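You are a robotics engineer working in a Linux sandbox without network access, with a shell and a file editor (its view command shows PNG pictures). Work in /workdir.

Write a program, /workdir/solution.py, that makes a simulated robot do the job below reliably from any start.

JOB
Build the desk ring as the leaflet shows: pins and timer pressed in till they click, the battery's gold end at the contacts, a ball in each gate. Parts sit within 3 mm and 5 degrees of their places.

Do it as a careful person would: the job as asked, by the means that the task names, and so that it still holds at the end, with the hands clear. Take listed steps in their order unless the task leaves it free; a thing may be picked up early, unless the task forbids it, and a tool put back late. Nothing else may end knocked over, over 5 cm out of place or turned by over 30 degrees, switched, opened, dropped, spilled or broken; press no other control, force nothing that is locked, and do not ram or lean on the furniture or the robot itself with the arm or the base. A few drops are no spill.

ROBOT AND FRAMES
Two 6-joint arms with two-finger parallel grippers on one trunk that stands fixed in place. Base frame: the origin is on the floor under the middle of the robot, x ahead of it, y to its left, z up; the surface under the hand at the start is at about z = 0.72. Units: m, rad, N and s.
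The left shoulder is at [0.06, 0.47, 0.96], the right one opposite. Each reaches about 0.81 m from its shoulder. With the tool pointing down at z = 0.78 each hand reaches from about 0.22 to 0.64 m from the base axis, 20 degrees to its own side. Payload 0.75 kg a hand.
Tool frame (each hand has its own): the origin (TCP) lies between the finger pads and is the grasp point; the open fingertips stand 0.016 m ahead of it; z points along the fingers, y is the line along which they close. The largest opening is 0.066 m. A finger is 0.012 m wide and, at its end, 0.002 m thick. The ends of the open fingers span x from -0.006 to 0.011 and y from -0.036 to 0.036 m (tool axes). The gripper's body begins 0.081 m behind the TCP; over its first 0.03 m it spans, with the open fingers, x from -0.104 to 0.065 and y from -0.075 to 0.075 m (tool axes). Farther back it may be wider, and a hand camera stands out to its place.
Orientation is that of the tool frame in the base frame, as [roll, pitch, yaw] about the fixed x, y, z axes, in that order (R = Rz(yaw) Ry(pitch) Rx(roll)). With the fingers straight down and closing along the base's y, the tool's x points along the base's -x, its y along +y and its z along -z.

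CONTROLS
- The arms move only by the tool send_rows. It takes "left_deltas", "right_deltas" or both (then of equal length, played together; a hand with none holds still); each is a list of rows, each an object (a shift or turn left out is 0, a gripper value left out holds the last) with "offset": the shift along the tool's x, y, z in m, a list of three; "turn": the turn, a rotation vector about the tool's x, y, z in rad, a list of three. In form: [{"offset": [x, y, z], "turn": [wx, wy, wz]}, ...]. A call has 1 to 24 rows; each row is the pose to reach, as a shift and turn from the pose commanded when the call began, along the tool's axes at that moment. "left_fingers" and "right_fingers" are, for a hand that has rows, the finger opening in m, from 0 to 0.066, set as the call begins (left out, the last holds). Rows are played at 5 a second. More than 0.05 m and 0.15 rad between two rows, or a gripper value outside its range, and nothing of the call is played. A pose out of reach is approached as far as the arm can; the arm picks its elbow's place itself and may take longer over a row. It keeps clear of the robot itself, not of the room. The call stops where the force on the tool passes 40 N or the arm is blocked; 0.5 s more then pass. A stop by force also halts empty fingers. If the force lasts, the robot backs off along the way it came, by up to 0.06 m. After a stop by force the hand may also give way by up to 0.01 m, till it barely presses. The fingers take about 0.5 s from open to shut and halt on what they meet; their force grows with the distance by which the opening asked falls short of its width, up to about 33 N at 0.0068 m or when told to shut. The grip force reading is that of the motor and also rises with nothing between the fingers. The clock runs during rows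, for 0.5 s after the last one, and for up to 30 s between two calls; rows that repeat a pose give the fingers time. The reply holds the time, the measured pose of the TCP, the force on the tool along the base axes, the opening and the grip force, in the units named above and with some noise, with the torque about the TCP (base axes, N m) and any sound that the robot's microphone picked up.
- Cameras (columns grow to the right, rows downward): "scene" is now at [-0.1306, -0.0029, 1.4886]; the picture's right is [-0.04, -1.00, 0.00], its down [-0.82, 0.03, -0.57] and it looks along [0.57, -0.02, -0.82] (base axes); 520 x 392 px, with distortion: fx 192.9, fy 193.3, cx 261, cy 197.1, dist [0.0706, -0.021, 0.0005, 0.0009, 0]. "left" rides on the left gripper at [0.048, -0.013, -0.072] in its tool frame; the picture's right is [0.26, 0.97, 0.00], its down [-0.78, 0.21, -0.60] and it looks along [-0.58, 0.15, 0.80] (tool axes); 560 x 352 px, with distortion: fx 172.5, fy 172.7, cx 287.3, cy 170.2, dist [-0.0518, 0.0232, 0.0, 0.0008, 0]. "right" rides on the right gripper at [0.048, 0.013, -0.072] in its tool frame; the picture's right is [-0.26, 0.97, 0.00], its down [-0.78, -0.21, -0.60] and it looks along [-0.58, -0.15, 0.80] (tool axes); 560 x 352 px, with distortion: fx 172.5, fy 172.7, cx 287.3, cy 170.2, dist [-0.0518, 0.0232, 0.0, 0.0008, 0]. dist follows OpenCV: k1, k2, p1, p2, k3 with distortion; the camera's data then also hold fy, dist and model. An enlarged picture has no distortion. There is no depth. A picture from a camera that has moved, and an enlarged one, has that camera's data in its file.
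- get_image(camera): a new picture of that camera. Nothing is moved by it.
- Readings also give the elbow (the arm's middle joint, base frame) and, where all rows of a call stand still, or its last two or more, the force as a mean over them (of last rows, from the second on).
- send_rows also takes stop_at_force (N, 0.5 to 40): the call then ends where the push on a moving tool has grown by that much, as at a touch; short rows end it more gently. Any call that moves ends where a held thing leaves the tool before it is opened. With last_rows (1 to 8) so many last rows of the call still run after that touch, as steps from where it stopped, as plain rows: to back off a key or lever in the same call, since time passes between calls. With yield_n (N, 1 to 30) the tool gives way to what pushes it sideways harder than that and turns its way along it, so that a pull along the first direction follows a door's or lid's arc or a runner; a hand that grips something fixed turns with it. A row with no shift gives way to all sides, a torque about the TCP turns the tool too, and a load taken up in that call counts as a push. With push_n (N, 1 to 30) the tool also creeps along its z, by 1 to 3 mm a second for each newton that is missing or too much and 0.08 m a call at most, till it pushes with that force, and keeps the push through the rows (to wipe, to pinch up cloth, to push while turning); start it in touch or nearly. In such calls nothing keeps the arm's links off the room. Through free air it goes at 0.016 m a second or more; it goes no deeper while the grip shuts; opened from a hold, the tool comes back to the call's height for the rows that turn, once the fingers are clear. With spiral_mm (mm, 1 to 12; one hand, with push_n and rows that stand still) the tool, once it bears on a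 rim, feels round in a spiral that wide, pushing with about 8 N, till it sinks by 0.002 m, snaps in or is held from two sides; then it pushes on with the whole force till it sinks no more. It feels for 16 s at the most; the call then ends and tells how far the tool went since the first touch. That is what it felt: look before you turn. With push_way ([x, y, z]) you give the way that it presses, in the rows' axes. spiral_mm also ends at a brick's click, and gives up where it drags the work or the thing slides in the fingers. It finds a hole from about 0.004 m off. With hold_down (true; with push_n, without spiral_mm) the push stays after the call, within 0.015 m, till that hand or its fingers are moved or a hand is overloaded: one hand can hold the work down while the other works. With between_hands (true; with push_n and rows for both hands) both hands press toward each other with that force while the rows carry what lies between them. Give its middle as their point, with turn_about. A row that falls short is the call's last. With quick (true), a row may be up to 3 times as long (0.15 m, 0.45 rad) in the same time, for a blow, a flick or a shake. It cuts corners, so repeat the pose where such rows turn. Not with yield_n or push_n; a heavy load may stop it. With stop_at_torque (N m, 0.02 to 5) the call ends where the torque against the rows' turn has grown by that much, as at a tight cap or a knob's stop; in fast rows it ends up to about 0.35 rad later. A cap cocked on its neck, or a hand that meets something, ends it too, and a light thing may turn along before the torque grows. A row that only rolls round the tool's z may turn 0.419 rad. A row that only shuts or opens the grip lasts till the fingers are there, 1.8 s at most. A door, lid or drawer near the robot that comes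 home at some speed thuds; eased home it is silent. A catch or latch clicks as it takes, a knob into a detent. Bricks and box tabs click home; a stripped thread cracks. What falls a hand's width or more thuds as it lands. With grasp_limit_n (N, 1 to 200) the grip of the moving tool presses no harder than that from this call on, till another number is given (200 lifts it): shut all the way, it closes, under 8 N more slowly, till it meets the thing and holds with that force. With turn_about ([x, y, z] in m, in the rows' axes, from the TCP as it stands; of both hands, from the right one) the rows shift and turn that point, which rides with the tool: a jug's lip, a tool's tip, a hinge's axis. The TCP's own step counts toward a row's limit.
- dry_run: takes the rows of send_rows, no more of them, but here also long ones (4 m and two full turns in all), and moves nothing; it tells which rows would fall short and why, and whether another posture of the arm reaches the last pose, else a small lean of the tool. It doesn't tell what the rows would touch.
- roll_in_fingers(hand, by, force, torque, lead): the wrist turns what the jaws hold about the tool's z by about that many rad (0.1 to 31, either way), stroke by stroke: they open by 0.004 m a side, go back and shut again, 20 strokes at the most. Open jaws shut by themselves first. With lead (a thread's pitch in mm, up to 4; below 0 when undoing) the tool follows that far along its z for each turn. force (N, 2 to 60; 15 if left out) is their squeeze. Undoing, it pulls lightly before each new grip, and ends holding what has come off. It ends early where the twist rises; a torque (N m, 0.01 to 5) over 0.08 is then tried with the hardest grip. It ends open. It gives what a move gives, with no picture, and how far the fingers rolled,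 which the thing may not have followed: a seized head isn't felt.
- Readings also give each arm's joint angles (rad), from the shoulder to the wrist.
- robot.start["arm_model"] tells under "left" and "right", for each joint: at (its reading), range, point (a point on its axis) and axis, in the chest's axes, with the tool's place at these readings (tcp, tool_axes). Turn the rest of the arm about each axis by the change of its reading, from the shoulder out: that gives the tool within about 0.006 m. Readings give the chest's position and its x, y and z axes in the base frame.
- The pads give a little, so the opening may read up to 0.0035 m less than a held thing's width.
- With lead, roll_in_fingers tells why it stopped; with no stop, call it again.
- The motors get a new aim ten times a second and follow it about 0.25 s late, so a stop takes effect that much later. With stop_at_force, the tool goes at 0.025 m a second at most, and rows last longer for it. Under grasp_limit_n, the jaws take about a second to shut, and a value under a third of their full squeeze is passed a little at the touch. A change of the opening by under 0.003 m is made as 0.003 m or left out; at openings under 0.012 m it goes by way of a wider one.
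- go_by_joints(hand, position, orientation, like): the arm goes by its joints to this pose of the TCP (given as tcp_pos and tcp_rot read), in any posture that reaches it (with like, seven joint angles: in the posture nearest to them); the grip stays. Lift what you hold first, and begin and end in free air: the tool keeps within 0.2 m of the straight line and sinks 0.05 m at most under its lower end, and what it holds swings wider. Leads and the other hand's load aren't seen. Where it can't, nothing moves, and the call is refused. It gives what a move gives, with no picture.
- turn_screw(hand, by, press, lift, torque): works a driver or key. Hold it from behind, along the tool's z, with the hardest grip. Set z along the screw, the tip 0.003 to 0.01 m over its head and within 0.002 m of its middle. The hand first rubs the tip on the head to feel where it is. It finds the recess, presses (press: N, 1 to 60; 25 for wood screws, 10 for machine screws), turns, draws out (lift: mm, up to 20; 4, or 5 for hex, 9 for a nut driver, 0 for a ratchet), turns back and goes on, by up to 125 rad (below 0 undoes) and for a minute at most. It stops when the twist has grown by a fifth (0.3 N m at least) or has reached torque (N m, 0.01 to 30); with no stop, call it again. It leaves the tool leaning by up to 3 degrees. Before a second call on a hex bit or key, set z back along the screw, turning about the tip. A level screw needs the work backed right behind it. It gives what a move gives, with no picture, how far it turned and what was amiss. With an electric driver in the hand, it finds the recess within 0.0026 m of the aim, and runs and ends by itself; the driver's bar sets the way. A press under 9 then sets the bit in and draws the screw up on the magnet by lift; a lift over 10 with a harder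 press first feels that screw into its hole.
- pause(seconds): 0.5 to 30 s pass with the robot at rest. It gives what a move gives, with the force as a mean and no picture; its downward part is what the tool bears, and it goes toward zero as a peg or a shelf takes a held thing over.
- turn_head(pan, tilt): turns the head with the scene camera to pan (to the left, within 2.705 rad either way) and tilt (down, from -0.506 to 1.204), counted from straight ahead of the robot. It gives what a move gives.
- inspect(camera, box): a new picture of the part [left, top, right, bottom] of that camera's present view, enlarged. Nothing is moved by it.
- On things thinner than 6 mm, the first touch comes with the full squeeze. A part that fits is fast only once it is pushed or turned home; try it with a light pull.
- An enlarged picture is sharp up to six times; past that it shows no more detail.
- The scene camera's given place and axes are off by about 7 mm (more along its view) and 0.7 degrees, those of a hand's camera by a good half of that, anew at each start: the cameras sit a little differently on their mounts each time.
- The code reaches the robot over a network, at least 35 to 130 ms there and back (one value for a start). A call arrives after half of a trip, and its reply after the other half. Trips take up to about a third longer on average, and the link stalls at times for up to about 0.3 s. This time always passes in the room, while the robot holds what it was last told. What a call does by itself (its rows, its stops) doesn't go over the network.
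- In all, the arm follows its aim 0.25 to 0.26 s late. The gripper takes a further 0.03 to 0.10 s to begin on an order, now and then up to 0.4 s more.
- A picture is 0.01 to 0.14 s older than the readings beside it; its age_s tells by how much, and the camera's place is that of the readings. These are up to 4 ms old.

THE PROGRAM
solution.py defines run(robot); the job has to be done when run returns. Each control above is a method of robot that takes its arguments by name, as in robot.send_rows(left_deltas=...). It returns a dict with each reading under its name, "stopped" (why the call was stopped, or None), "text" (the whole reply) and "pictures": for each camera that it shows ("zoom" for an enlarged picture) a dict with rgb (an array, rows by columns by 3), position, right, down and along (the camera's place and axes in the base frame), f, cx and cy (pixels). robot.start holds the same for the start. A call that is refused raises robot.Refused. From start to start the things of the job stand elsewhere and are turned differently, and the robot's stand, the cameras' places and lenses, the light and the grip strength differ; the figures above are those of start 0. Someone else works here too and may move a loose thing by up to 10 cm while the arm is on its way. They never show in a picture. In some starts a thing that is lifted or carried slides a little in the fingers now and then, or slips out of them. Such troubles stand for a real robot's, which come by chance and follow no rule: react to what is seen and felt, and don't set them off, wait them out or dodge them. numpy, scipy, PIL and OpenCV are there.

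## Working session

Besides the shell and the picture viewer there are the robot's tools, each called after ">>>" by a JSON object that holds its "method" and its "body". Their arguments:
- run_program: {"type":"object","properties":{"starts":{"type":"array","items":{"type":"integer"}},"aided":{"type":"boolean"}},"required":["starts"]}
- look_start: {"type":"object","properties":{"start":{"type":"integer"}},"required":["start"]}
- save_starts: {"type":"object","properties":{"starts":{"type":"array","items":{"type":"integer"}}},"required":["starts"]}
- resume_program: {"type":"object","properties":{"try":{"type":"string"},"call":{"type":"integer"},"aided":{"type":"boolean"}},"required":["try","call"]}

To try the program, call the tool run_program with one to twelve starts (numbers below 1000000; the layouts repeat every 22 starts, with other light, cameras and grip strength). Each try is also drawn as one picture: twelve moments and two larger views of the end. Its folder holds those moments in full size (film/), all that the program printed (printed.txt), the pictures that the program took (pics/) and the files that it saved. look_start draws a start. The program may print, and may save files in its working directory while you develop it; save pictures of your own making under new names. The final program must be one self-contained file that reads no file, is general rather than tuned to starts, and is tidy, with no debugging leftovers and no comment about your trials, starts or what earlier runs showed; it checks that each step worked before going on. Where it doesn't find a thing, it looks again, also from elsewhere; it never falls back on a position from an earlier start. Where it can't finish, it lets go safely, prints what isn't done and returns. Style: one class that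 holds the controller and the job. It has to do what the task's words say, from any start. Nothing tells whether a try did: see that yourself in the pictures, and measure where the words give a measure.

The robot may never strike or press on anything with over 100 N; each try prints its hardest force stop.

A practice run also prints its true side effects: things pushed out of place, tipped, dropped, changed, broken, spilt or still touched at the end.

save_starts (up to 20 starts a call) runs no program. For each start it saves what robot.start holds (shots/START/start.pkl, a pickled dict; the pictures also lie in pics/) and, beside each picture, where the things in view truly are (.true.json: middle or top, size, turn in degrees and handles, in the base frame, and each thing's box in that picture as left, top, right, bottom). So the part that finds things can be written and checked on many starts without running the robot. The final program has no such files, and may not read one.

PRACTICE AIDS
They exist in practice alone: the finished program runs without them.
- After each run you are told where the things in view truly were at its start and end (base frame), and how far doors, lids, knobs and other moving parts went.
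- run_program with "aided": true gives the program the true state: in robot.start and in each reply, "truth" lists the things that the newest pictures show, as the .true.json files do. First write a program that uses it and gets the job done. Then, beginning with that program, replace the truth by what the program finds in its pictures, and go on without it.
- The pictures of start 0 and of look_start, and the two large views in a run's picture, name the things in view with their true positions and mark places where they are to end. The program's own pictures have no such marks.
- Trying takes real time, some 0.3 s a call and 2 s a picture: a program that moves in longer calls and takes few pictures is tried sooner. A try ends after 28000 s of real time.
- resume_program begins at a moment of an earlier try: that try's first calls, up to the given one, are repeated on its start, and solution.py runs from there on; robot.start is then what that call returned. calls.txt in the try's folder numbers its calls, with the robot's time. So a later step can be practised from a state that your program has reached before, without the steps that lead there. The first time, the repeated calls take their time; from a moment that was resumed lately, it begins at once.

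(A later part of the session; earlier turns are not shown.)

```bash
cd /workdir; cat src/h_control.py; cat src/z_run.py; cat tmp/dev.py
```

```text
HOVER, SLID_OFF, FINGERTIPS = 0.06, 6 * MM, shift(0, 0, 15.5 * MM)
MOST_STEPS, MOST_TROUBLES = 40, 11
PRESSED = 'pin', 'timer'
SEATING_PUSH = {'coil block': 5, 'gate block': 5, 'grey curve': 5, 'green curve': 5, 'pin': 2, 'timer': 12}
TROUBLES = RuntimeError, ValueError, IndexError, cv2.error
SEAT_PLAY = {'pin': (4.5 * MM, 0.25), 'battery': (3 * MM, 4 * DEG), 'ball': (2.5 * MM, np.inf)}
CALIBRATION_VIEWS = ((-0.1, 0.12, 0.16, 0.8, 0.15), (-0.02, 0.16, 0.13, 1.7, 0.3), (-0.12, 0.03, 0.13, -0.1, 0.2),
                     (-0.08, 0.1, 0.14, 3.2, -0.25), (-0.06, 0.08, 0.12, 1.0, 0.3), (-0.1, 0.1, 0.13, 0.3, 0.1))


class DeskRing:
    """The controller of both arms and the job."""

    def __init__(self, robot):
        self.robot, self.reply, self.clicked = robot, robot.start, False
        self.arms = [Record(name=name, sign=sign, shoulder=np.array([0.06, -0.47 * sign, 0.96]), error=np.zeros(9),
                            aim=None, in_step=False, camera=None, camera_known=False, calibrated=False, parked=False,
                            holding=None, hold=None, square_hold=None, sure=True, origin=None, tries=0, mishaps=[])
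                     for name, sign in (('right', 1), ('left', -1))]
        *fixtures, self.kinds = make_kit()
        self.board, self.tray, self.leaflet = (Record(kind=kind, pose=None, seat=None) for kind in fixtures)
        self.parts, self.assembly, self.troubles = [], self.board.kind.shape, 0
        self.head_error = self.edge = self.table = self.last = None

    # ------------------------------------------------------------ the robot

    def call(self, control, **arguments):
        try:
            reply = getattr(self.robot, control)(**arguments)
        except self.robot.Refused as refusal:
            raise RuntimeError(f'{control} was refused: {refusal}') from refusal
        self.reply = {**self.reply, **reply}
        self.clicked |= 'snap' in reply['text'] or 'click' in reply['text']
        return reply

    def read_tool(self, arm):
        turned = Rotation.from_euler('xyz', self.reply[arm.name + '_tcp_rot']).as_matrix()
        return frame(turned, self.reply[arm.name + '_tcp_pos'])

    def joints(self, arm):
        return joints_at(arm, self.read_tool(arm))

    def grip(self, arm):
        return grip_at(arm, self.joints(arm))

    def opening(self, arm):
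        return self.reply[arm.name + '_gripper_width']

    def swing(self, arm, joints):
        """Go by the joints; after that the arm's aim is known again."""
        tool = tool_at(arm, joints)
        self.call('go_by_joints', hand=arm.name, position=tool[:3, 3].tolist(),
                  orientation=Rotation.from_matrix(tool[:3, :3]).as_euler('xyz').tolist(),
                  like=np.insert(joints, 2, 0).tolist())
        arm.aim, arm.in_step = joints, True

    def send(self, arm, aims, fingers=None, **options):
        """Play joint aims as rows, with more rows between those that are far apart. Tells why it was stopped."""
        queue = []
        for before, aim in zip([arm.aim] + aims, aims):
            tools = tool_at(arm, np.linspace(before, aim, 7))
            steps = np.linalg.norm([difference(*pair).reshape(2, 3) for pair in zip(tools, tools[1:])], axis=2).max(0)
            count = int(max(*6 * steps / (0.045, 0.14), np.abs(aim - before).max() / 0.14)) + 1
            queue += list(np.linspace(before, aim, count + 1)[1:])
        while queue:
            batch, queue = queue[:24], queue[24:]
            rows = inverse(tool_at(arm, arm.aim)) @ tool_at(arm, np.array(batch))
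            deltas = [{'offset': row[:3, 3].tolist(), 'turn': turn_of(row).tolist()} for row in rows]
            order = {arm.name + '_deltas': deltas}
            if fingers is not None:
                order[arm.name + '_fingers'], fingers = float(np.clip(fingers, 0, 0.066)), None
            stopped = self.call('send_rows', **order, **options)['stopped']
            arm.aim, arm.parked = batch[-1], False
            if stopped or options:
                arm.aim, arm.in_step = self.joints(arm) - friction_lag(self.joints(arm), 0), False
            if options and not stopped:
                self.swing(arm, arm.aim)
            if stopped:
                return stopped
        return None

    def follow(self, arm, path, push=None, fingers=None, load=(0, 0, 0)):
        """Take the joints along a path, aiming past their friction; push is a force to end with, load one to keep."""
        path = np.array([self.joints(arm), *path])
        ways = np.clip(np.gradient(path, axis=0) * len(path) / 0.002, -1, 1)
        aims = [joints + give(arm, joints, load) - friction_lag(joints, way) for joints, way in zip(path, ways)]
        if push is not None:
            pushed = pushing(arm, path[-1], push)
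            aims += [(aims[-1] + pushed) / 2, pushed]
        stopped = self.send(arm, aims + aims[-1:], fingers)
        if stopped and push is None:
            raise RuntimeError(f'the {arm.name} arm was {stopped}')

    def line(self, arm, *goals, step=0.02, **options):
        """Move the grip straight from pose to pose, by steps of this length."""
        path = []
        for start, goal in zip((self.grip(arm), *goals), goals):
            way = difference(goal, start)
            count = int(max(np.linalg.norm(way[:3]) / step, np.linalg.norm(way[3:]) / 0.1)) + 1
            path += [joints_for(arm, displaced(start, way * k / count)) for k in range(1, count + 1)]
        self.follow(arm, path, **options)

    def set_fingers(self, arm, opening):
        """Open or shut the fingers with the arm at ease; a stop halts them, so they are told once more."""
        for _ in range(2):
            at_ease = self.joints(arm) - friction_lag(self.joints(arm), 0)
            if opening and np.abs(arm.aim - at_ease).max() > 0.03:
                self.send(arm, list(np.linspace(arm.aim, at_ease, 5)[1:]))
            if not self.send(arm, [at_ease] * 4, opening):
                return

    def bear_down(self, arm, goal):
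        """Push straight down toward a grip pose, harder and harder, till there is a click or the hand slides off."""
        for force in range(4, 33, 4):
            off = (self.grip(arm) - goal)[:3, 3]
            if self.clicked or self.reply[arm.name + '_contact_force'][2] > 32 or np.linalg.norm(off[:2]) > SLID_OFF:
                return
            if self.send(arm, [pushing(arm, joints_for(arm, shift(off * (-0.7, -0.7, 0.5)) @ goal), -force * UP)] * 3):
                return

    def travel(self, arm, goal, fingers=None):
        """Go to a grip pose by the joints, with the shoulder raised enough to pass over everything."""
        for other in self.arms:
            if other is not arm:
                self.park(other)
        if self.grip(arm)[2, 3] < TABLE + 0.07:
            self.line(arm, drawn_back(self.grip(arm), HOVER))
        start, end = self.joints(arm), joints_for(arm, goal)
        body = [HAND_BODY, *fingers_at(np.array([0.02, 0.066]))]
        if arm.holding:
            body.append(apply(inverse(arm.hold), arm.holding.kind.footing))
        heights, shares = self.ground()[12], np.linspace(0, 1, 41)
        for lift in (0, 0.06, 0.12, 0.2, 0.3, 0.45, 0.7):
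            path = start + np.outer(shares, end - start)
            path[:, 1] -= np.interp(shares, (0, 0.2, 0.8, 1), (0, lift, lift, 0))
            room = headroom(heights, grip_at(arm, path), np.vstack(body))
            wanted = np.interp(shares, (0, 0.2, 0.8, 1), (room[0], 0.03, 0.03, room[-1])).clip(None, 0.03)
            if (room > wanted - 0.008).all():
                break
        self.follow(arm, path[[8, 32, 40]], fingers=fingers)
        aside = np.linalg.norm((self.grip(arm) - goal)[:2, 3])
        if aside > 3.5 * MM or np.abs(self.joints(arm) - end).max() > 0.025 or not arm.in_step:
            self.swing(arm, end - friction_lag(end, 0))

    def park(self, arm):
        """Take a hand out of the other's way and out of the head's view."""
        if not arm.parked:
            goal = pointing((0.3, -0.6 * arm.sign, 1.03), 0)
            arm.parked = True
            if self.table is None:
                self.swing(arm, joints_for(arm, goal))
            else:
                self.travel(arm, goal)
            arm.parked = True

    # ------------------------------------------------------------ cameras

    def look(self, arm, around=None, radius=0.0):
        """A picture from a hand, enlarged round a point if one is given."""
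        if around is None:
            picture = self.call('get_image', camera=arm.name)['pictures'][arm.name]
        else:
            wide = make_view(self.robot.start['pictures'][arm.name], self.grip(arm) @ arm.camera)
            at = pixels_of(wide, around + radius * np.r_[np.eye(3), -np.eye(3)])
            half = min(max((np.ptp(at, axis=0) / wide.size).max() / 2, 1 / 9), 0.5) * wide.size
            middle = np.clip((at.min(0) + at.max(0)) / 2, half, wide.size - half)
            part = [int(v) for v in np.r_[middle - half, middle + half]]
            picture = self.call('inspect', camera=arm.name, box=part)['pictures']['zoom']
        grip = self.grip(arm)
        fingers = make_shape(finger_pair(self.opening(arm) / MM, 1), 100)
        return make_view(picture, grip @ arm.camera, [(fingers, grip)])

    def calibrate_camera(self, arm):
        """Find where the camera sits on the hand from the outline of the open fingers."""
        picture = self.call('get_image', camera=arm.name)['pictures'][arm.name]
        told = inverse(self.read_tool(arm) @ PAD_OFFSET) @ told_pose(picture)
        tips = make_shape(finger_pair(self.opening(arm) / MM, root=-34), 0.7)
        keep = tips.points[:, 2] > -0.03
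        tips = Record(**{**vars(tips), 'points': tips.points[keep], 'tangents': tips.tangents[keep],
                         'sharp': tips.sharp[keep] & False, 'normals': [n[keep] for n in tips.normals]})
        arm.camera = told
        views = [make_view(picture, told), self.look(arm, apply(self.grip(arm), (0, 0, 0.005)), 0.045)]
        views[1].pose, views[1].hiding = told, []
        start = search(views[0], tips, [np.eye(4)], lattice(0.013, 0.011, 0.014, step=MM))[0]
        found = fit(views, tips, start, [0.005] * 3 + [0.4 * DEG] * 3, (6, 4, 3, 3, 2, 2, 1.5, 1, 1, 1))
        arm.camera = inverse(found.pose) @ told
        arm.camera_known = found.quality > 0.85

    def calibrate_arm(self, arm):
        """Find how far the joints are off their readings, by looking at the board from several postures."""
        shape, middle, sightings, arm.error = self.assembly, shift(self.assembly.middle), [], np.zeros(9)
        if arm.camera is None:
            self.calibrate_camera(arm)

        def misfit(error):
            misses = [root @ difference(grip_at(arm, joints, error) @ seen @ middle, self.board.pose @ middle) / 3
                      for joints, seen, root in sightings]
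            return np.r_[np.ravel(misses), error / (0.025, 0.004, 0.004, 0.04, 0.03, 0.06, 0.016, 0.016, 0.003)]

        for ahead, aside, height, bearing, lean in CALIBRATION_VIEWS:
            goal = pointing(self.board.pose[:3, 3] + (ahead, -arm.sign * aside, height), arm.sign * bearing, lean)
            while leeway(joints_for(arm, goal)) < 0:
                goal = shift(0.02 * (arm.shoulder - goal[:3, 3]) * (1, 1, 0)) @ goal
            self.travel(arm, goal, fingers=0.066)
            if not arm.camera_known:
                self.calibrate_camera(arm)
            view, = behind([self.look(arm)], self.things(self.board, self.leaflet))
            reach = 0.012 if sightings else 0.055
            starts = search(view, shape, self.board.pose @ about('z', np.arange(-3, 4) * 2 * DEG),
                            lattice(reach, reach, 0, step=3 * MM))
            found = max((fit([view], shape, start, [0.02] * 3 + [0.08] * 3, (8, 6, 4, 4, 3, 2, 1.5, 1, 1))
                         for start in starts[:2]), key=lambda found: found.quality)
            if arm.camera_known and found.quality > 0.55:
                root = np.linalg.cholesky(found.knowledge).T
                sightings.append((self.joints(arm), inverse(self.grip(arm)) @ found.pose, root))
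                arm.error = least_squares(misfit, arm.error, x_scale=0.01, loss='soft_l1').x
            if len(sightings) >= 4 and np.abs(misfit(arm.error)).mean() < 2:
                return
        arm.error = np.zeros(9)
        raise RuntimeError(f'the {arm.name} hand does not see the board well')


def run(robot):
    job = DeskRing(robot)
    job.build()
    job.finish()
# dev wrapper: logs calls, fits and poses
import glob,pickle,time,sys,os,traceback,resource,functools
os.environ['OMP_NUM_THREADS']='1'
_src=''.join(open(f).read() for f in sorted(glob.glob('/workdir/src/[a-y]_*.py')))
open('all.py','w').write(_src); exec(compile(_src,os.path.abspath('all.py'),'exec'))
cv2.setNumThreads(1)
np.set_printoptions(precision=1,suppress=True,linewidth=200)
LOG=open('log.txt','w'); JOB=[None]; NF=[0]
def log(*a): print(f'[{JOB[0].ncall} {time.process_time():.0f}s]',*a,file=LOG,flush=True)
def d6(a,b,mid=np.zeros(3)):
    e=difference(a@shift(mid),b@shift(mid)); return f'{e[:3]*1e3}{e[3:]/DEG}'
def snap(views,shape,pose,tag):
    v=views[0]; im=np.clip(255*(v.rgb/255.)**(1/1.3),0,255).astype(np.uint8); im=cv2.resize(im,None,fx=2,fy=2,interpolation=cv2.INTER_CUBIC)
    ch=outline(v,shape,pose,500)[0]
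    if len(ch):
        for p in (pixels_of(v,apply(pose,shape.points[ch]))+.5)*2-.5: cv2.circle(im,(int(p[0]*16),int(p[1]*16)),16,(0,255,255),-1,cv2.LINE_AA,4)
    os.makedirs('fits',exist_ok=True); cv2.imwrite(f'fits/{tag}.jpg',im[...,::-1],[1,80])
_refind=refind
def refind(views,shape,guess,*a,**k):
    f=_refind(views,shape,guess,*a,**k); j=JOB[0]; NF[0]+=1
    name=next((q.name for q in j.kinds+[j.tray.kind] if q.shape is shape),'board'); who=sys._getframe(1).f_code.co_name[8:]
    log(f'  fit#{NF[0]} {who} {name} q{f.quality:.2f} n{f.count}',d6(f.pose,guess,shape.middle))
    if who!='neighbours':
        snap(views,shape,f.pose,f'{NF[0]:03d}')
        if os.environ.get('KEEP') or f.quality<.7: pickle.dump(dict(views=[{x:y for x,y in vars(v).items() if x not in('tone','maps','hiding')} for v in views],hiding=[(s.triangles.astype(np.float32),s.middle,s.radius,p) for s,p in views[0].hiding],name=name,guess=guess,a=a,k=k,pose=f.pose,home=[(p.kind.name,p.seat) for p in j.parts if p.home]),open(f'fits/{NF[0]:03d}.pkl','wb'))
    return f
_next=next_leg
def next_leg(*a):
    l=_next(*a)
    if l:
        G=l.part.pose@l.turn@l.hold
        log(f'LEG {l.part.kind.name} {l.arm.name} cost {l.cost:.1f} from {l.part.pose[:3,3]*1e3} tilt {np.arccos(-G[2,2].clip(-1,1))/DEG:.0f} w {l.width*1e3:.1f} hold {l.hold[:3,3]*1e3} skew {turn_of(l.skew)/DEG} to {l.to[:3,3]*1e3}')
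    return l
class Dev(DeskRing):
    ncall=0
    def __init__(s,robot): JOB[0]=s; super().__init__(robot)
    def call(s,control,**k):
        r=super().call(control,**k); s.ncall+=1
        extra=[l.replace('the commanded pose is now the measured one','CM').replace('it sank and bears again, or is held from two sides','SANK').replace('tool went since the first touch','') for l in r['text'].split('\n') if not l.startswith(('time','left_','right_','chest','head pan','left joints','right joints','stops so far'))]
        if r.get('stopped') or extra and control not in('inspect','get_image'): log('  !!',control,bool(r.get('stopped')),' / '.join(extra)[:400])
        return r
    def line(s,arm,*g,**k):
        super().line(arm,*g,**k); log('  line',sys._getframe(1).f_code.co_name,d6(s.grip(arm),g[-1]),'F',np.array(s.reply[arm.name+'_contact_force']),f'w{s.opening(arm)*1e3:.1f}',k.get('push',''))
    def send(s,arm,*a,**k):
        r=super().send(arm,*a,**k); f=sys._getframe(1)
        if f.f_code.co_name=='bear_down': log('  bear',f.f_locals['force'],d6(s.grip(arm),f.f_locals['goal']),'F',np.array(s.reply[arm.name+'_contact_force']))
        return r
    def pin_in_hole(s,arm,pose):
        old=s.seat_at; s.seat_at=lambda k,X,a:(s.report(Record(kind=k,pose=X,seat='held')),old(k,X,a))[1]
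        try: return super().pin_in_hole(arm,pose)
        finally: del s.seat_at
    def travel(s,arm,g,**k):
        super().travel(arm,g,**k); log('  travel',arm.name,g[:3,3]*1e3,d6(s.grip(arm),g))
    def calibrate_camera(s,arm): super().calibrate_camera(arm); log('cam',arm.name,arm.camera_known)
    def calibrate_arm(s,arm): super().calibrate_arm(arm); log('arm',arm.name,arm.error*1e3)
    def survey(s):
        super().survey(); log('SURVEY edge',round(s.edge,3),'board',s.board.pose[:2,3]*1e3,round(heading(s.board.pose)/DEG),'missing',[k.name for k in s.kinds if s.missing(k)],[(p.kind.name[:4],*np.round(p.pose[:3,3]*1e3).astype(int).tolist()) for p in s.parts if not p.home and p.pose is not None])
    def note(s,t): log('TROUBLE',t,'' if isinstance(t,RuntimeError) else traceback.format_exc()); print(s.ncall,end=' '); super().note(t)
    def all(s): s.build(); s.finish()
    def advance(s,kind):
        s.dump(); super().advance(kind)
    def check_put(s,arm,part):
        old=s.mark_home; s.mark_home=lambda p:(s.report(p),old(p))
        try: super().check_put(arm,part)
        finally: del s.mark_home
        if not part.home: s.report(part)
    def report(s,p):
        S=min((s.board.pose@x@t for x in p.kind.seats for t in p.kind.turns[:24]),key=lambda X:np.linalg.norm(difference(X,p.pose)*[1,1,1,.01,.01,.01]))
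        log('PUT',p.kind.name,'seat',p.seat,d6(p.pose,S,p.kind.shape.middle))
    def dump(s):
        os.makedirs('state',exist_ok=True)
        pickle.dump(dict(arms=[{k:v for k,v in vars(a).items() if k!='holding'} for a in s.arms],fix=[t.pose for t in(s.board,s.tray,s.leaflet)],parts=[{**vars(p),'kind':p.kind.name} for p in s.parts],head=s.head_error,edge=s.edge,ys=np.flatnonzero(s.table[700]>=np.float32(TABLE))[[0,-1]]*MM+MAP_CORNER[1],last=[p is s.last for p in s.parts],pics={k:{**v,'rgb':v['rgb']*0} for k,v in s.robot.start['pictures'].items()} if not os.path.exists('state/pics.pkl') else None),open(f'state/{s.ncall}.pkl','wb'))
        if not os.path.exists('state/pics.pkl'): os.system(f'cp state/{s.ncall}.pkl state/pics.pkl')
    def load(s,run,n):
        D=pickle.load(open(f'/workdir/runs/{run}/state/{n}.pkl','rb')); K={k.name:k for k in s.kinds}
        for a,d in zip(s.arms,D['arms']): vars(a).update(d)
        for t,X in zip((s.board,s.tray,s.leaflet),D['fix']): t.pose=X
        s.parts=[Record(**{**p,'kind':K[p['kind']]}) for p in D['parts']]; s.head_error,s.edge=D['head'],D['edge']; s.table=table_map(s.edge,*D['ys'])
        s.last=next((p for p,l in zip(s.parts,D['last']) if l),None); s.update_assembly(); s.ncall=n
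        s.robot.start['pictures']=pickle.load(open(f'/workdir/runs/{run}/state/pics.pkl','rb'))['pics']
def guarded(f):
    try: f()
    except Exception: log(traceback.format_exc()); print(traceback.format_exc()[-200:])
    j=JOB[0]; print('calls',j.ncall,'cpu',round(time.process_time()),'MB',resource.getrusage(0).ru_maxrss//1024,'undone',[k.name for k in j.undone()])
```

```bash
cd /workdir; sed -n 1,330p src/i_job.py
```

```text
    # ------------------------------------------------------------ what stands where

    def things(self, *without):
        return [thing for thing in (self.board, self.tray, self.leaflet, *self.parts)
                if thing.pose is not None and not any(thing is other for other in without)]

    def ground(self, *without):
        return ground_of(self.table, self.things(*without))

    def loose(self, kind):
        return [part for part in self.parts if part.kind is kind and part.seat is None]

    def seated(self, kind):
        return [part for part in self.parts if part.kind is kind and part.seat is not None]

    def open_seats(self, kind):
        taken = [part.seat for part in self.seated(kind)]
        return [number for number in range(len(kind.seats)) if number not in taken]

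    def missing(self, kind):
        return len(self.open_seats(kind)) - len(self.loose(kind))

    def vacant(self, poses, kind):
        """Those of these poses in which no part of the kind is known to be."""
        middles = [apply(part.pose, kind.centre) for part in self.things() if part.kind is kind]
        return [pose for pose in poses
                if all(np.linalg.norm(apply(pose, kind.centre) - middle) > 0.014 for middle in middles)]

    def fixture_under(self, pose):
        for fixture in (self.board, self.tray):
            if (np.abs(apply(inverse(fixture.pose), pose[:3, 3])[:2]) < fixture.kind.shape.corners[:, :2].max(0)).all():
                return fixture
        return None

    def set_fixture(self, fixture, pose):
        """Note where the board or the tray stands now; what is on it goes along."""
        pose = levelled(pose, fixture.pose[2, 3])
        for part in self.things(self.board, self.tray, self.leaflet):
            if self.fixture_under(part.pose) is fixture:
                part.pose = pose @ inverse(fixture.pose) @ part.pose
        fixture.pose = pose

    def widen_table(self, *things):
        """The table reaches to the sides at least as far as these things lie."""
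        sides = [thing.pose[1, 3] for thing in (self.board, *things)]
        self.table = np.maximum(self.table, table_map(self.edge, min(sides) - 0.03, max(sides) + 0.03))

    def update_assembly(self):
        """The board and the parts that are home on it, as one shape."""
        solids = list(self.board.kind.solids)
        for part in self.parts:
            if part.home:
                seat = part.kind.seats[part.seat]
                solids += [moved(solid, frame(seat[:3, :3], seat[:3, 3] / MM)) for solid in part.kind.solids]
        self.assembly = make_shape(solids, 2.5)

    def mosaic(self, camera, pose):
        """An overhead view of the table, from enlarged pictures of a camera."""
        wide = make_view(self.robot.start['pictures'][camera], pose)
        points = lattice(0.37, 0.68, 0, step=0.02) + (0.58, 0, TABLE)
        at = pixels_of(wide, points[in_picture(wide, points)])
        size = wide.size * max(wide.focal[0] * SURVEY_SCALE / (pose[2, 3] - TABLE) / 1.3, 1 / 6)
        views = []
        for cell in np.unique((at - at.min(0)) // (0.93 * size), axis=0):
            corner = np.clip(at.min(0) + (0.93 * cell - 0.035) * size, 0, wide.size - size)
            tile = [round(v) for v in np.r_[corner, corner + size]]
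            views.append(make_view(self.call('inspect', camera=camera, box=tile)['pictures']['zoom'], pose))
        return overhead(views, np.array([0.2, -0.68]), np.array([0.95, 0.68]))

    def survey(self):
        """Look the table over with the head's camera: keep what is still there, and find the rest."""
        for arm in self.arms:
            self.park(arm)
        self.call('turn_head', pan=0.0, tilt=0.8)
        pose = told_pose(self.call('get_image', camera='scene')['pictures']['scene'])
        first = self.head_error is None
        view = self.mosaic('scene', pose if first else self.head_error @ pose)
        if first:
            self.get_bearings(view)
        for fixture, shape in ((self.board, self.assembly), (self.tray, self.tray.kind.shape)):
            kind = Record(**{**vars(fixture.kind), 'shape': shape})
            if not still_there(view, kind, fixture.pose, 0.8):
                pose = find_fixture(view, kind, on_table(view, self.edge))
                if pose is not None:
                    self.set_fixture(fixture, pose)
        if self.troubles % 3 == 2:
            self.parts = [part for part in self.parts if part.seat is not None]
        self.parts = [part for part in self.parts if still_there(*behind([view], self.things(part)), part.kind,
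                                                                 part.pose, 0.55 if part.home else 0.85)]
        if self.troubles % 4 < 3:
            self.find_missing(view, 2)
        if first:
            self.widen_table(*self.things())
        self.update_assembly()

    def calibrate(self, arms):
        """Calibrate these arms on the board; that holds only if the board has stayed where it was meanwhile."""
        stood = self.board.pose
        for arm in arms:
            self.calibrate_arm(arm)
        self.survey()
        for arm in arms:
            arm.calibrated = self.board.pose is stood

    def get_bearings(self, view):
        """Find the fixtures and the table's edge; the level board tells how the head's camera is off."""
        pose = find_fixture(view, self.board.kind, view.shown, rise=0.015, lean=0.012)
        if pose is None:
            raise RuntimeError('the board is not in sight')
        pose = fit([view], self.board.kind.shape, pose, (0.01, 0.01, 0.012, 0.012, 0.012, 0.1), (2, 1.5, 1, 1)).pose
        self.board.pose = levelled(pose, BOARD_TOP)
        error = self.board.pose @ inverse(pose)
        view.pose = error @ view.pose
        self.edge = near_edge(view, self.board.pose)
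        self.tray.pose = find_fixture(view, self.tray.kind, on_table(view, self.edge))
        if self.tray.pose is None:
            raise RuntimeError('the tray is not in sight')
        self.leaflet.pose = find_leaflet(view, self.leaflet.kind, self.board.pose)
        self.head_error, self.table = error, table_map(self.edge, *self.board.pose[1, 3] + np.array([-0.2, 0.2]))

    def find_missing(self, view, margin):
        """Look in an overhead view for the parts whose places aren't known, the plainest kinds first."""
        free = on_table(view, self.edge)
        for thing in self.things():
            shape = thing.kind.shape
            bare = (shape.colours == thing.kind.colour) & (thing is self.board or thing is self.tray)
            free &= ~cover(view, apply(thing.pose, shape.triangles[~bare]), margin + 4 * (thing is self.leaflet))
        heights = ground_of(np.full(MAP_SIZE, TABLE, np.float32), [self.board, self.tray])[0]
        for kind in 2 * sorted(self.kinds, key=lambda kind: PLAINEST_FIRST.index(kind.colour)):
            if self.missing(kind):
                places = self.vacant([*self.goals(kind), *(self.tray.pose @ nest for nest in kind.nests)], kind)
                for pose in find_parts(view, kind, self.missing(kind), self.things(), free, heights, places):
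                    self.parts.append(Record(kind=kind, pose=pose, seat=None, home=False, examined=False))
                    free &= ~cover(view, apply(pose, kind.shape.triangles))

    def scan(self, ahead, arm):
        """Look for missing parts with a hand's camera, on the part of the table that it sees steeply."""
        self.travel(arm, pointing((ahead, -0.25 * arm.sign, 1.0), 0), fingers=0.066)
        view = self.mosaic(arm.name, self.grip(arm) @ arm.camera)
        view.shown &= np.linalg.norm(np.indices(view.size).T - view.centre, axis=2) < 1.2 * view.focal[0]
        view.shown &= ~cover(view, apply(self.grip(arm), make_shape(finger_pair(66, 2), 100).triangles))
        self.find_missing(view, 8)

    # ------------------------------------------------------------ close looks

    def measure_fixture(self, fixture, views):
        """Fit the board or the tray in close views; gives its pose as this hand sees it."""
        shape = self.assembly if fixture is self.board else fixture.kind.shape
        views = behind(views, [thing for thing in self.things(fixture) if thing.seat is None or not thing.home])
        found = refind(views[::-1], shape, fixture.pose, 0.012, 0.08, 0.005)
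        if found.quality < 0.35:
            raise RuntimeError(f'the {fixture.kind.name} is not where it was')
        self.set_fixture(fixture, found.pose)
        return found.pose

    def measure_part(self, arm, part, reach=0.012, doubt=0.55):
        """Fit a part that lies under the hand, and try it tipped if the fit is in doubt; gives the views."""
        shape, guesses, mirrors = part.kind.shape, [part.pose], part.kind.name == 'ball'
        if part.kind.name == 'pin' and abs(part.pose[2, 2]) < 0.5:
            guesses.append(turned(part.pose, (0, 0, 0.025), np.pi * UP))
        views = [self.look(arm, apply(part.pose, shape.middle), shape.radius + reach), self.look(arm)]
        close = behind(views[:1], self.things(part))
        found = max((refind(close, shape, guess, reach, 0.25, 0.05) for guess in guesses), key=edges_met)
        if found.quality < doubt and not mirrors:
            other = refind_tipped(close, part.kind, part.pose, reach)
            found = other if other.quality > max(0.5, 1.15 * found.quality) else found
        if found.quality < (0.22 if mirrors else 0.4) or found.count < 25:
            self.parts = [other for other in self.parts if other is not part]
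            raise RuntimeError(f'a {part.kind.name} is not where it was')
        part.pose = label_up(views[0], found.pose) if part.kind.name == 'battery' else found.pose
        self.widen_table(part)
        return views

    def measure_neighbours(self, part, views):
        for thing in self.things(part, self.board, self.leaflet):
            near = np.linalg.norm(apply(thing.pose, thing.kind.footing) - part.pose[:3, 3], axis=1).min()
            if thing.seat is None and near < part.kind.shape.radius + 0.04:
                found = refind(behind(views[::-1], self.things(thing)), thing.kind.shape, thing.pose, 0.008, 0.1)
                if found.quality > 0.55 and found.count > 20:
                    thing.pose = displaced(thing.pose, difference(found.pose, thing.pose) * (1, 1, 0, 0, 0, 1))

    def measure_hold(self, arm, around):
        """Fit the part in the fingers, in views that also show what lies round a point; gives the views."""
        kind, grip = arm.holding.kind, self.grip(arm)
        middle = apply(grip @ inverse(arm.hold), kind.shape.middle)
        radius = kind.shape.radius + 0.008 + 0.3 * np.linalg.norm(around - middle)
        views = [self.look(arm, 0.7 * middle + 0.3 * around, radius), self.look(arm)]
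        holds = [arm.hold, arm.square_hold] if self.held_askew(arm) else [arm.hold]
        found = refind_held(behind(views[:1], self.things(self.leaflet)), kind, grip @ inverse(np.array(holds)), grip)
        arm.sure = found.quality > 0.48
        if arm.sure:
            arm.hold = inverse(found.pose) @ grip
        return behind(views, [Record(kind=kind, pose=grip @ inverse(arm.hold))])

    def held_askew(self, arm):
        return abs(arm.hold[:3, 1] @ arm.square_hold[:3, 1]) < 0.995

    # ------------------------------------------------------------ taking and putting

    def approach(self, arm, *goals, **options):
        """Come down along a line on which nothing should be met. Empty fingers that end beside it come down anew."""
        start, allowance = self.grip(arm), np.eye(4)
        for last in (arm.holding, False, True):
            self.line(arm, *(allowance @ goal for goal in goals), **options)
            miss = (goals[-1] - self.grip(arm))[:3, 3]
            if np.linalg.norm(miss[:2]) > 0.008 or not -0.0045 < miss[2] < 0.014:
                raise RuntimeError(f'something is in the way of the {arm.name} hand')
            if last or np.linalg.norm(miss[:2]) < 2.4 * MM and miss[2] < 4.5 * MM:
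                return
            self.line(arm, start)
            allowance = shift(0.6 * miss) @ allowance

    def reach_for(self, arm, grip, opening):
        self.approach(arm, drawn_back(grip, 0.035), drawn_back(grip, 0.004), grip, step=0.01, fingers=opening)

    def close_on(self, arm, width, opening):
        self.set_fingers(arm, 0)
        if abs(self.opening(arm) - width) > 0.005:
            self.let_go(arm, opening)
            raise RuntimeError('the fingers did not close on what they were to take')

    def check_grasp(self, arm):
        part = arm.holding
        if self.opening(arm) < 0.003:
            self.parts, arm.holding = [other for other in self.parts if other is not part], None
            raise RuntimeError(f'the {part.kind.name} has slipped out')

    def let_go(self, arm, opening):
        arm.holding = None
        self.set_fingers(arm, opening)
        self.line(arm, drawn_back(self.grip(arm), 0.01), drawn_back(self.grip(arm), HOVER))

    def take(self, leg):
        """Take a part as planned. False if, seen from close by, it can't be taken that way."""
        arm, part, hold = leg.arm, leg.part, leg.hold @ leg.skew
        self.travel(arm, drawn_back(part.pose @ leg.turn @ hold, HOVER), fingers=min(leg.opening + 0.02, 0.066))
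        self.measure_neighbours(part, self.measure_part(arm, part))
        grip = part.pose @ leg.turn @ hold
        (cost,), (opening,) = rate_grips(arm, grip[None], leg.width[None], self.ground(part))
        if cost > leg.cost + 4.5:
            arm.mishaps.append(grip)
            return False
        self.reach_for(arm, grip, opening)
        self.close_on(arm, leg.width, opening)
        arm.holding, arm.hold, arm.square_hold, arm.sure = part, hold, leg.hold, True
        arm.origin, arm.tries, part.pose = part.pose, 0, None
        self.line(arm, shift(0, 0, 0.02) @ grip, shift(0, 0, HOVER) @ grip)
        return True

    def rate_turns(self, arm, pose, ground):
        """For each turn in which the held part can be put to a pose: the cost, and how wide the fingers may open."""
        turns = arm.holding.kind.turns
        return rate_grips(arm, pose @ turns @ arm.hold, np.full(len(turns), self.opening(arm) + MM), ground)

    def best_turn(self, arm, pose):
        costs, openings = self.rate_turns(arm, pose, self.ground())
        if costs.min() == np.inf:
            raise RuntimeError(f'the {arm.holding.kind.name} is held in a way that does not suit its place')
        return arm.holding.kind.turns[costs.argmin()], openings[costs.argmin()]

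    def put(self, arm, pose):
        """Put the held part down at a pose, which may be a seat or a hole in the tray."""
        part, kind, fixture = arm.holding, arm.holding.kind, self.fixture_under(pose)
        seat = self.seat_at(kind, shift(0, 0, -kind.release) @ pose)
        way, opening = self.best_turn(arm, pose)
        self.travel(arm, shift(0, 0, HOVER) @ pose @ way @ arm.hold)
        self.check_grasp(arm)
        views = self.measure_hold(arm, pose[:3, 3])
        goal, self.clicked = pose, False
        if fixture:
            place = inverse(fixture.pose) @ pose
            goal, pose = self.measure_fixture(fixture, views) @ place, fixture.pose @ place
        if seat is not None and not arm.sure:
            raise RuntimeError(f'the {kind.name} is not held as it was taken')
        if seat is None and not (kind.name == 'pin' and pose[2, 2] > 0.9):
            self.approach(arm, shift(0, 0, 0.012) @ goal @ way @ arm.hold, step=0.01)
            self.line(arm, goal @ way @ arm.hold, step=0.006, push=-1.5 * UP)
        else:
            self.insert(arm, goal @ shift(0, 0, -kind.release * (seat is not None)), way)
        if seat is not None and (self.clicked or kind.name not in PRESSED):
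            pose = self.board.pose @ kind.seats[seat]
        elif seat is not None and kind.name == 'pin':
            pose = self.pin_in_hole(arm, pose)
        part.pose, part.examined = pose, False
        self.let_go(arm, opening)
        self.check_put(arm, part)

    def insert(self, arm, seat, way):
        """Lead the held part into a seat; if it comes to bear on the rim, feel for the way in."""
        name, release = arm.holding.kind.name, arm.holding.kind.release
        *entry, goal = [seat @ shift(point) @ way @ arm.hold for point in (*arm.holding.kind.entry, release * UP)]

        def held_up():
            return (self.grip(arm) - goal)[2, 3] > (3 if name == 'battery' else 2) * MM and not self.clicked

        self.approach(arm, *entry, step=0.01)
        self.line(arm, goal, step=0.003, push=-SEATING_PUSH[name] * UP if name in SEATING_PUSH else None)
        if name != 'ball' and held_up():
            self.send(arm, [arm.aim] * 2, push_n=17 if name == 'timer' else 10, spiral_mm=4,
                      push_way=(-self.grip(arm)[2, :3]).tolist())
            if name == 'pin' and held_up():
                raise RuntimeError('the pin has not found its hole')

    def pin_in_hole(self, arm, pose):
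        """Before a pin is let go, see that it stands in its hole; gives its pose."""
        board = self.measure_fixture(self.board, self.measure_hold(arm, pose[:3, 3]))
        seen = self.board.pose @ inverse(board) @ self.grip(arm) @ inverse(arm.hold)
        if self.seat_at(arm.holding.kind, seen, 0.008) is None:
            raise RuntimeError('the pin has not found its hole')
        return seen

    def seat_at(self, kind, pose, above=0.0):
        """The open seat on which a part in this pose sits, or over which it stands by no more than this."""
        for number in self.open_seats(kind):
            off = inverse(self.board.pose @ kind.seats[number]) @ pose
            middle = apply(off, kind.shape.middle) - kind.shape.middle
            middle[2] -= np.clip(middle[2], 0, above)
            angle = np.arccos(((np.einsum('ij,kij->k', off[:3, :3], kind.turns[:, :3, :3]).max() - 1) / 2).clip(-1, 1))
            if (np.array([np.linalg.norm(middle), angle]) < SEAT_PLAY.get(kind.name, (2 * MM, 3.5 * DEG))).all():
                return number
        return None

    def check_put(self, arm, part):
        """See where a part has come to lie, and whether that is a seat."""
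        views, part.examined = self.measure_part(arm, part, 0.01, 0.55 if part.kind.name in PRESSED else 0.8), True
        if self.fixture_under(part.pose) is self.board:
            seen = part.pose
            board = self.measure_fixture(self.board, views)
            part.pose = self.board.pose @ inverse(board) @ seen
```

```bash
cd /workdir; sed -n 331,640p src/i_job.py
```

```text
            part.seat = self.seat_at(part.kind, part.pose, 0.01 * (part.kind.name in PRESSED))
            if part.seat is not None and (self.clicked or part.kind.name not in PRESSED):
                self.mark_home(part)
        else:
            self.measure_neighbours(part, views)

    def mark_home(self, part):
        part.home, part.pose = True, self.board.pose @ part.kind.seats[part.seat]
        self.update_assembly()

    def carry(self, parts, goals):
        """Carry one of these parts one leg on the way to one of the goals."""
        under_way = [part for part in parts if part is self.last or self.fixture_under(part.pose) is self.board]
        parts = under_way or parts
        ground = self.ground(*under_way)
        leg = next_leg(self.arms, parts, [self.ground(part) for part in parts], goals,
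                       lambda: self.stops(parts, ground), ground)
        if leg is None:
            self.get_at(parts)
        elif self.take(leg):
            self.last = leg.part
            self.put(leg.arm, leg.to)

    def get_at(self, parts):
        """No way is known for these parts: look at them closely, take away what lies by one, or draw one along."""
        kind, bare = parts[0].kind, ground_of(self.table, [])
        handy = [part for part in parts if grip_table(self.arms, kind, [part.pose], bare).costs.min() < np.inf]
        for part in handy:
            if not part.examined:
                return self.examine(part)
        self.troubles += 1
        others = [other for other in self.parts if other.seat is None and other.kind is not kind]
        gaps = [min((np.linalg.norm(other.pose[:3, 3] - part.pose[:3, 3]) for part in handy), default=1)
                for other in others]
        if min(gaps, default=1) < 0.09 and self.troubles % 3:
            return self.clear_away(others[np.argmin(gaps)], self.board.pose)
        part = parts[self.troubles % len(parts)]
        if kind.name != 'ball' and not self.fixture_under(part.pose):
            return self.draw_along(part)
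        if not part.examined:
            return self.examine(part)
        raise RuntimeError(f'no hand can get a {kind.name} to its place')

    def handier_step(self, part):
        """A short clear way over the table, at whose end a part is easier to take."""
        kind, ground, middle = part.kind, self.ground(part), apply(part.pose, part.kind.shape.middle)
        steps = lattice(0.06, 0.06, 0, step=0.02)
        room = [headroom(ground[2], shift(share * steps) @ part.pose, kind.footing) for share in (0.4, 0.7, 1)]
        borne = self.table[cells(middle + steps - (kind.shape.radius, 0, 0))] > TABLE - MM
        steps = steps[steps.any(1) & borne & (np.min(room, 0) > -4 * MM)]
        if not len(steps):
            raise RuntimeError(f'the {kind.name} is hemmed in')
        costs = grip_table(self.arms, kind, shift(steps) @ part.pose, ground).costs.min((1, 2))
        reach = np.min([np.linalg.norm((middle + steps - arm.shoulder)[:, :2], axis=1) for arm in self.arms], 0)
        return steps[np.argmin(np.minimum(costs, 20) + 80 * np.abs(reach - 0.45) + 30 * np.linalg.norm(steps, axis=1))]

    def draw_along(self, part):
        """Lay shut fingertips on a part, as near its middle as they reach, and draw it to a handier place."""
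        step, middle = self.handier_step(part), apply(part.pose, part.kind.shape.middle)
        own, points = ground_of(self.table, [part]), middle + lattice(0.04, 0.04, 0, step=0.004)
        points = points[cv2.erode(own[0], disc(3))[cells(points)] > TABLE + 5 * MM]
        points[:, 2] = own[2][cells(points)] + 2 * MM
        off_middle = np.linalg.norm((points - middle + 0.006 * unit(step))[:, :2], axis=1)
        arm, tip = self.fingertips_at(points, 500 * off_middle, part)
        rolls = np.arange(-6, 7) * 0.08
        ends = shift(step) @ tip @ FINGERTIPS @ about('y', rolls) @ inverse(FINGERTIPS)
        costs = rate_shut(arm, ends, self.ground(part)) + 4 * np.abs(rolls)
        if costs.min() == np.inf:
            raise RuntimeError(f'no hand can draw the {part.kind.name} along')
        self.travel(arm, shift(0, 0, 0.05) @ tip, fingers=0.05)
        self.measure_part(arm, part)
        tip, end = shift(apply(part.pose, part.kind.shape.middle) - middle) @ np.array([tip, ends[costs.argmin()]])
        self.line(arm, shift(0, 0, 0.02) @ tip, shift(0, 0, 0.006) @ tip, step=0.005, fingers=0)
        self.line(arm, tip, step=0.003, push=-2.5 * UP)
        self.line(arm, end, step=0.004, load=-3.5 * UP)
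        self.line(arm, shift(0, 0, 0.05) @ end)
        self.parts = [other for other in self.parts if other is not part]
        self.survey()

    def free_holes(self, kind, ground):
        holes = [self.tray.pose @ nest for nest in kind.nests] if kind.name == 'pin' else []
        return [hole for hole in holes if ground[0][cells(hole[:3, 3])] < TRAY_TOP + 5 * MM]

    def stops(self, parts, ground):
        """Where such parts can be set down on their way."""
        kind = parts[0].kind
        tumbled = kind.name != 'pin' and any(part.pose[2, 2] < 0.7 for part in parts)
        waits = [self.board.pose @ wait for wait in kind.waits]
        return (resting_places(self.arms, kind, kind.rests if tumbled else kind.rests[:1], ground)
                + [wait for wait in waits if headroom(ground[2], wait[None], kind.footing)[0] > -MM]
                + self.free_holes(kind, ground) + self.goals(kind) * (kind.name == 'pin'))

    def goals(self, kind):
        return [shift(0, 0, kind.release) @ self.board.pose @ kind.seats[number] for number in self.open_seats(kind)]

    def fingertips_at(self, points, costs, part):
        """The handiest arm and pose for shut fingertips at one of these points over a part; each point has its cost."""
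        ways = np.array([pointing((0, 0, 0), bearing, lean) @ inverse(FINGERTIPS)
                         for bearing in np.arange(24) * np.pi / 12 for lean in np.arange(-4, 9) * 0.12])
        tips, ground = (shift(points)[:, None] @ ways).reshape(-1, 4, 4), self.ground(part)
        costs = np.repeat(costs, len(ways)) + [rate_shut(arm, shift(0, 0, -0.004) @ tips, ground) for arm in self.arms]
        if costs.min() == np.inf:
            raise RuntimeError(f'no hand can get over the {part.kind.name}')
        number, best = np.unravel_index(costs.argmin(), costs.shape)
        return self.arms[number], tips[best]

    def hand_over(self, part, height):
        """The handiest arm and pose for shut fingertips at this height over the top of a part."""
        top = np.r_[apply(part.pose, part.kind.shape.middle)[:2], apply(part.pose, part.kind.shape.corners)[:, 2].max()]
        return self.fingertips_at([top + height * UP], 0.0, part)

    def examine(self, part):
        """Take a close look at a part that may be in a seat."""
        arm, pose = self.hand_over(part, 0.045)
        self.travel(arm, pose, fingers=0.06)
        self.clicked = False
        self.check_put(arm, part)

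    def press(self, part):
        """Push a pin or the timer home with shut fingers, till it clicks or is all the way down."""
        arm, tip = self.hand_over(part, 0)
        self.travel(arm, shift(0, 0, 0.04) @ tip, fingers=0.04)
        before = apply(part.pose, part.kind.shape.middle)
        board = self.measure_fixture(self.board, self.measure_part(arm, part, 0.008))
        seen = apply(part.pose, part.kind.shape.middle)
        tip = shift(seen - before) @ tip
        goal = shift(0, 0, min(apply(board @ part.kind.seats[part.seat], part.kind.shape.middle)[2] - seen[2], 0)) @ tip
        self.approach(arm, shift(0, 0, 0.02) @ tip, shift(0, 0, 0.006) @ tip, step=0.005, fingers=0)
        self.clicked = False
        self.line(arm, tip, step=0.003, push=-2 * UP)
        self.bear_down(arm, goal)
        off = (self.grip(arm) - goal)[:3, 3]
        if self.clicked or off[2] < 1.5 * MM and np.linalg.norm(off[:2]) < SLID_OFF:
            self.mark_home(part)
        self.line(arm, shift(0, 0, 0.045) @ tip)
        if not part.home:
            raise RuntimeError(f'the {part.kind.name} did not click')

    # ------------------------------------------------------------ the board

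    def in_the_way(self, goal):
        """The things that the board would meet, or that lie on it, as it slides to a pose."""
        way = difference(goal, self.board.pose)
        passed = [inverse(displaced(self.board.pose, way * share)) for share in (0.25, 0.5, 0.75, 1)]
        return [thing for thing in self.things(self.board) if thing.seat is None
                and any(np.abs(apply(back @ thing.pose, thing.kind.footing)[:, :2]).max(1).min() < 0.128
                        for back in passed)]

    def clear_away(self, part, board_pose):
        """Put a part where it stays handy, away from the finished ring at its present place and at another."""
        kind, ring = part.kind, []
        for pose in (self.board.pose, board_pose):
            ring.append(Record(kind=self.board.kind, pose=shift(0, 0, 4 * MM) @ pose))
            ring += [Record(kind=other, pose=pose @ seat) for other in self.kinds for seat in other.seats]
        ground = ground_of(self.table, self.things() + ring)
        rests = [max(kind.rests, key=lambda rest: ((rest @ kind.turns)[:, 2, :3] @ part.pose[2, :3]).max())]
        places = resting_places(self.arms, kind, rests, ground) + self.free_holes(kind, ground)
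        taking = grip_table(self.arms, kind, [part.pose], self.ground(part)).costs
        costs = (taking + 2 * grip_table(self.arms, kind, places, ground).costs).min((1, 2)) if places else np.inf
        if np.min(costs) == np.inf:
            raise RuntimeError(f'no hand can take the {kind.name} out of the way')
        self.carry([part], [places[costs.argmin()]])

    def slide_board(self, ahead):
        """One step toward having the board square to the table, with its middle this far ahead."""
        square = np.round(heading(self.board.pose) / (np.pi / 2)) * np.pi / 2
        goals = [shift(ahead, self.board.pose[1, 3] + aside, BOARD_TOP) @ about('z', yaw)
                 for aside in (0, -0.015, 0.015, -0.03, 0.03) for yaw in (square, heading(self.board.pose))]
        goal = min(goals, key=lambda goal: sum(9 if thing.kind.grips is None else 1 for thing in self.in_the_way(goal)))
        for thing in self.in_the_way(goal):
            if thing.kind.grips is not None:
                return self.clear_away(thing, goal)
        here = grip_table(self.arms, self.board.kind, [self.board.pose], self.ground())
        there = grip_table(self.arms, self.board.kind, [goal], ground_of(self.table, []))
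        costs = (here.costs + there.costs)[0]
        if costs.min() == np.inf:
            raise RuntimeError('no hand can move the board')
        a, g = np.unravel_index(costs.argmin(), costs.shape)
        arm, hold, opening = self.arms[a], self.board.kind.grips.poses[g], here.openings[0, a, g]
        self.travel(arm, shift(0, 0, HOVER) @ self.board.pose @ hold, fingers=0.066)
        self.reach_for(arm, self.measure_fixture(self.board, [self.look(arm)]) @ hold, opening)
        self.measure_fixture(self.board, [self.look(arm)])
        self.close_on(arm, self.board.kind.grips.widths[g], opening)
        hold = inverse(self.board.pose) @ self.grip(arm)
        self.line(arm, goal @ hold, step=0.008, push=3.5 * unit((goal - self.board.pose)[:3, 3]))
        self.set_fixture(self.board, self.grip(arm) @ inverse(hold))
        self.let_go(arm, opening)
        self.measure_fixture(self.board, [self.look(arm)])
        if self.board.pose[0, 3] > ahead + 0.015:
            raise RuntimeError('the board has not come all the way')

    # ------------------------------------------------------------ the job

    def advance(self, kind):
        """Do the next thing that this step of the leaflet needs."""
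        near = np.clip(0.41, self.edge + 0.106, self.edge + 0.122)
        aboard = [part for part in self.parts if part.seat is None and self.fixture_under(part.pose) is self.board]
        unsure = [part for part in aboard if not part.examined]
        strays = [part for part in aboard if part.kind is not kind]
        if unsure:
            self.examine(unsure[0])
        elif self.board.pose[0, 3] > near + 0.015 and self.troubles % 4 < 3:
            self.slide_board(near)
        elif strays:
            self.clear_away(strays[0], self.board.pose)
        elif self.open_seats(kind) and not self.loose(kind):
            self.look_for(kind)
        elif self.open_seats(kind):
            self.carry(self.loose(kind), self.goals(kind))
        else:
            self.press(next(part for part in self.seated(kind) if not part.home))

    def look_for(self, kind):
        """Look again with the head's camera, then from above each side of the table; each trouble changes the order."""
        self.survey()
        lookouts = list(itertools.product((0.3, 0.48), self.arms))
        for number in range(self.troubles, self.troubles + len(lookouts)):
            if not self.loose(kind):
                self.scan(*lookouts[number % len(lookouts)])
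        if not self.loose(kind):
            raise RuntimeError(f'a {kind.name} is nowhere to be seen')

    def undone(self):
        return [kind for kind in self.kinds if sum(part.home for part in self.seated(kind)) < len(kind.seats)]

    def dispose(self, arm, kind):
        """Go on with a part that is still in a hand: to its seat, else back to where it lay or to a free place."""
        part, ground, square = arm.holding, self.ground(), not self.held_askew(arm)
        arm.tries += 1
        self.set_fingers(arm, 0)
        self.check_grasp(arm)
        goals = self.goals(kind) if part.kind is kind else []
        free = resting_places(self.arms, part.kind, part.kind.rests[:1], ground) + self.free_holes(part.kind, ground)
        for poses in (goals * (square and arm.sure and arm.tries < 3), [arm.origin] * (square and arm.tries < 4),
                      free, [arm.origin], goals):
            costs = [self.rate_turns(arm, pose, ground)[0].min() for pose in poses]
            if min(costs, default=np.inf) < np.inf and arm.tries < 6:
                return self.put(arm, poses[np.argmin(costs)])
        return self.lower(arm)

    def progress(self):
        return sum(part.home + (part.seat is not None) for part in self.parts)

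    def build(self):
        """Work through the leaflet; after a trouble and at the end, look the table over and go on from there."""
        look_again, best, steps = self.table is None, 0, 0
        while steps < MOST_STEPS and self.troubles < MOST_TROUBLES:
            steps += 1
            try:
                full = [arm for arm in self.arms if arm.holding]
                raw = [arm for arm in self.arms if not arm.calibrated]
                if full:
                    self.dispose(full[0], self.undone()[0])
                elif look_again:
                    self.survey()
                    look_again = False
                elif not self.undone():
                    return
                elif raw:
                    self.calibrate(raw)
                else:
                    self.advance(self.undone()[0])
                    look_again = not self.undone()
            except TROUBLES as trouble:
                self.note(trouble)
                look_again = True
            if self.progress() > best:
                best, steps, self.troubles = self.progress(), 0, 0
                for arm in self.arms:
                    arm.mishaps = []

    def note(self, trouble):
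        """Shun the hand pose in which a trouble came; if troubles keep coming, distrust the arm's calibration."""
        print(f'Looking again: {trouble}.')
        self.troubles += 1
        for arm in self.arms:
            if not arm.parked:
                arm.mishaps.append(self.grip(arm))
                arm.calibrated &= self.troubles % 5 > 0

    def lower(self, arm):
        """Set what a hand holds straight down on what is below it."""
        part, grip = arm.holding, self.grip(arm)
        room = headroom(self.ground()[2], (grip @ inverse(arm.hold))[None], part.kind.footing)[0]
        self.line(arm, shift(0, 0, -room) @ grip, push=-UP)
        part.pose, part.examined = self.grip(arm) @ inverse(arm.hold), False
        self.let_go(arm, self.opening(arm) + 0.012)

    def finish(self):
        """Leave the hands empty and clear, and tell what isn't done."""
        for arm in self.arms:
            for _ in range(6):
                with suppress(*TROUBLES):
                    if arm.holding:
                        self.dispose(arm, None)
        for arm in self.arms:
            with suppress(*TROUBLES):
                self.park(arm)
        names = ', '.join(kind.name for kind in self.undone())
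        print(f'Not done: {names}.' if names else 'The desk ring is built.')
```

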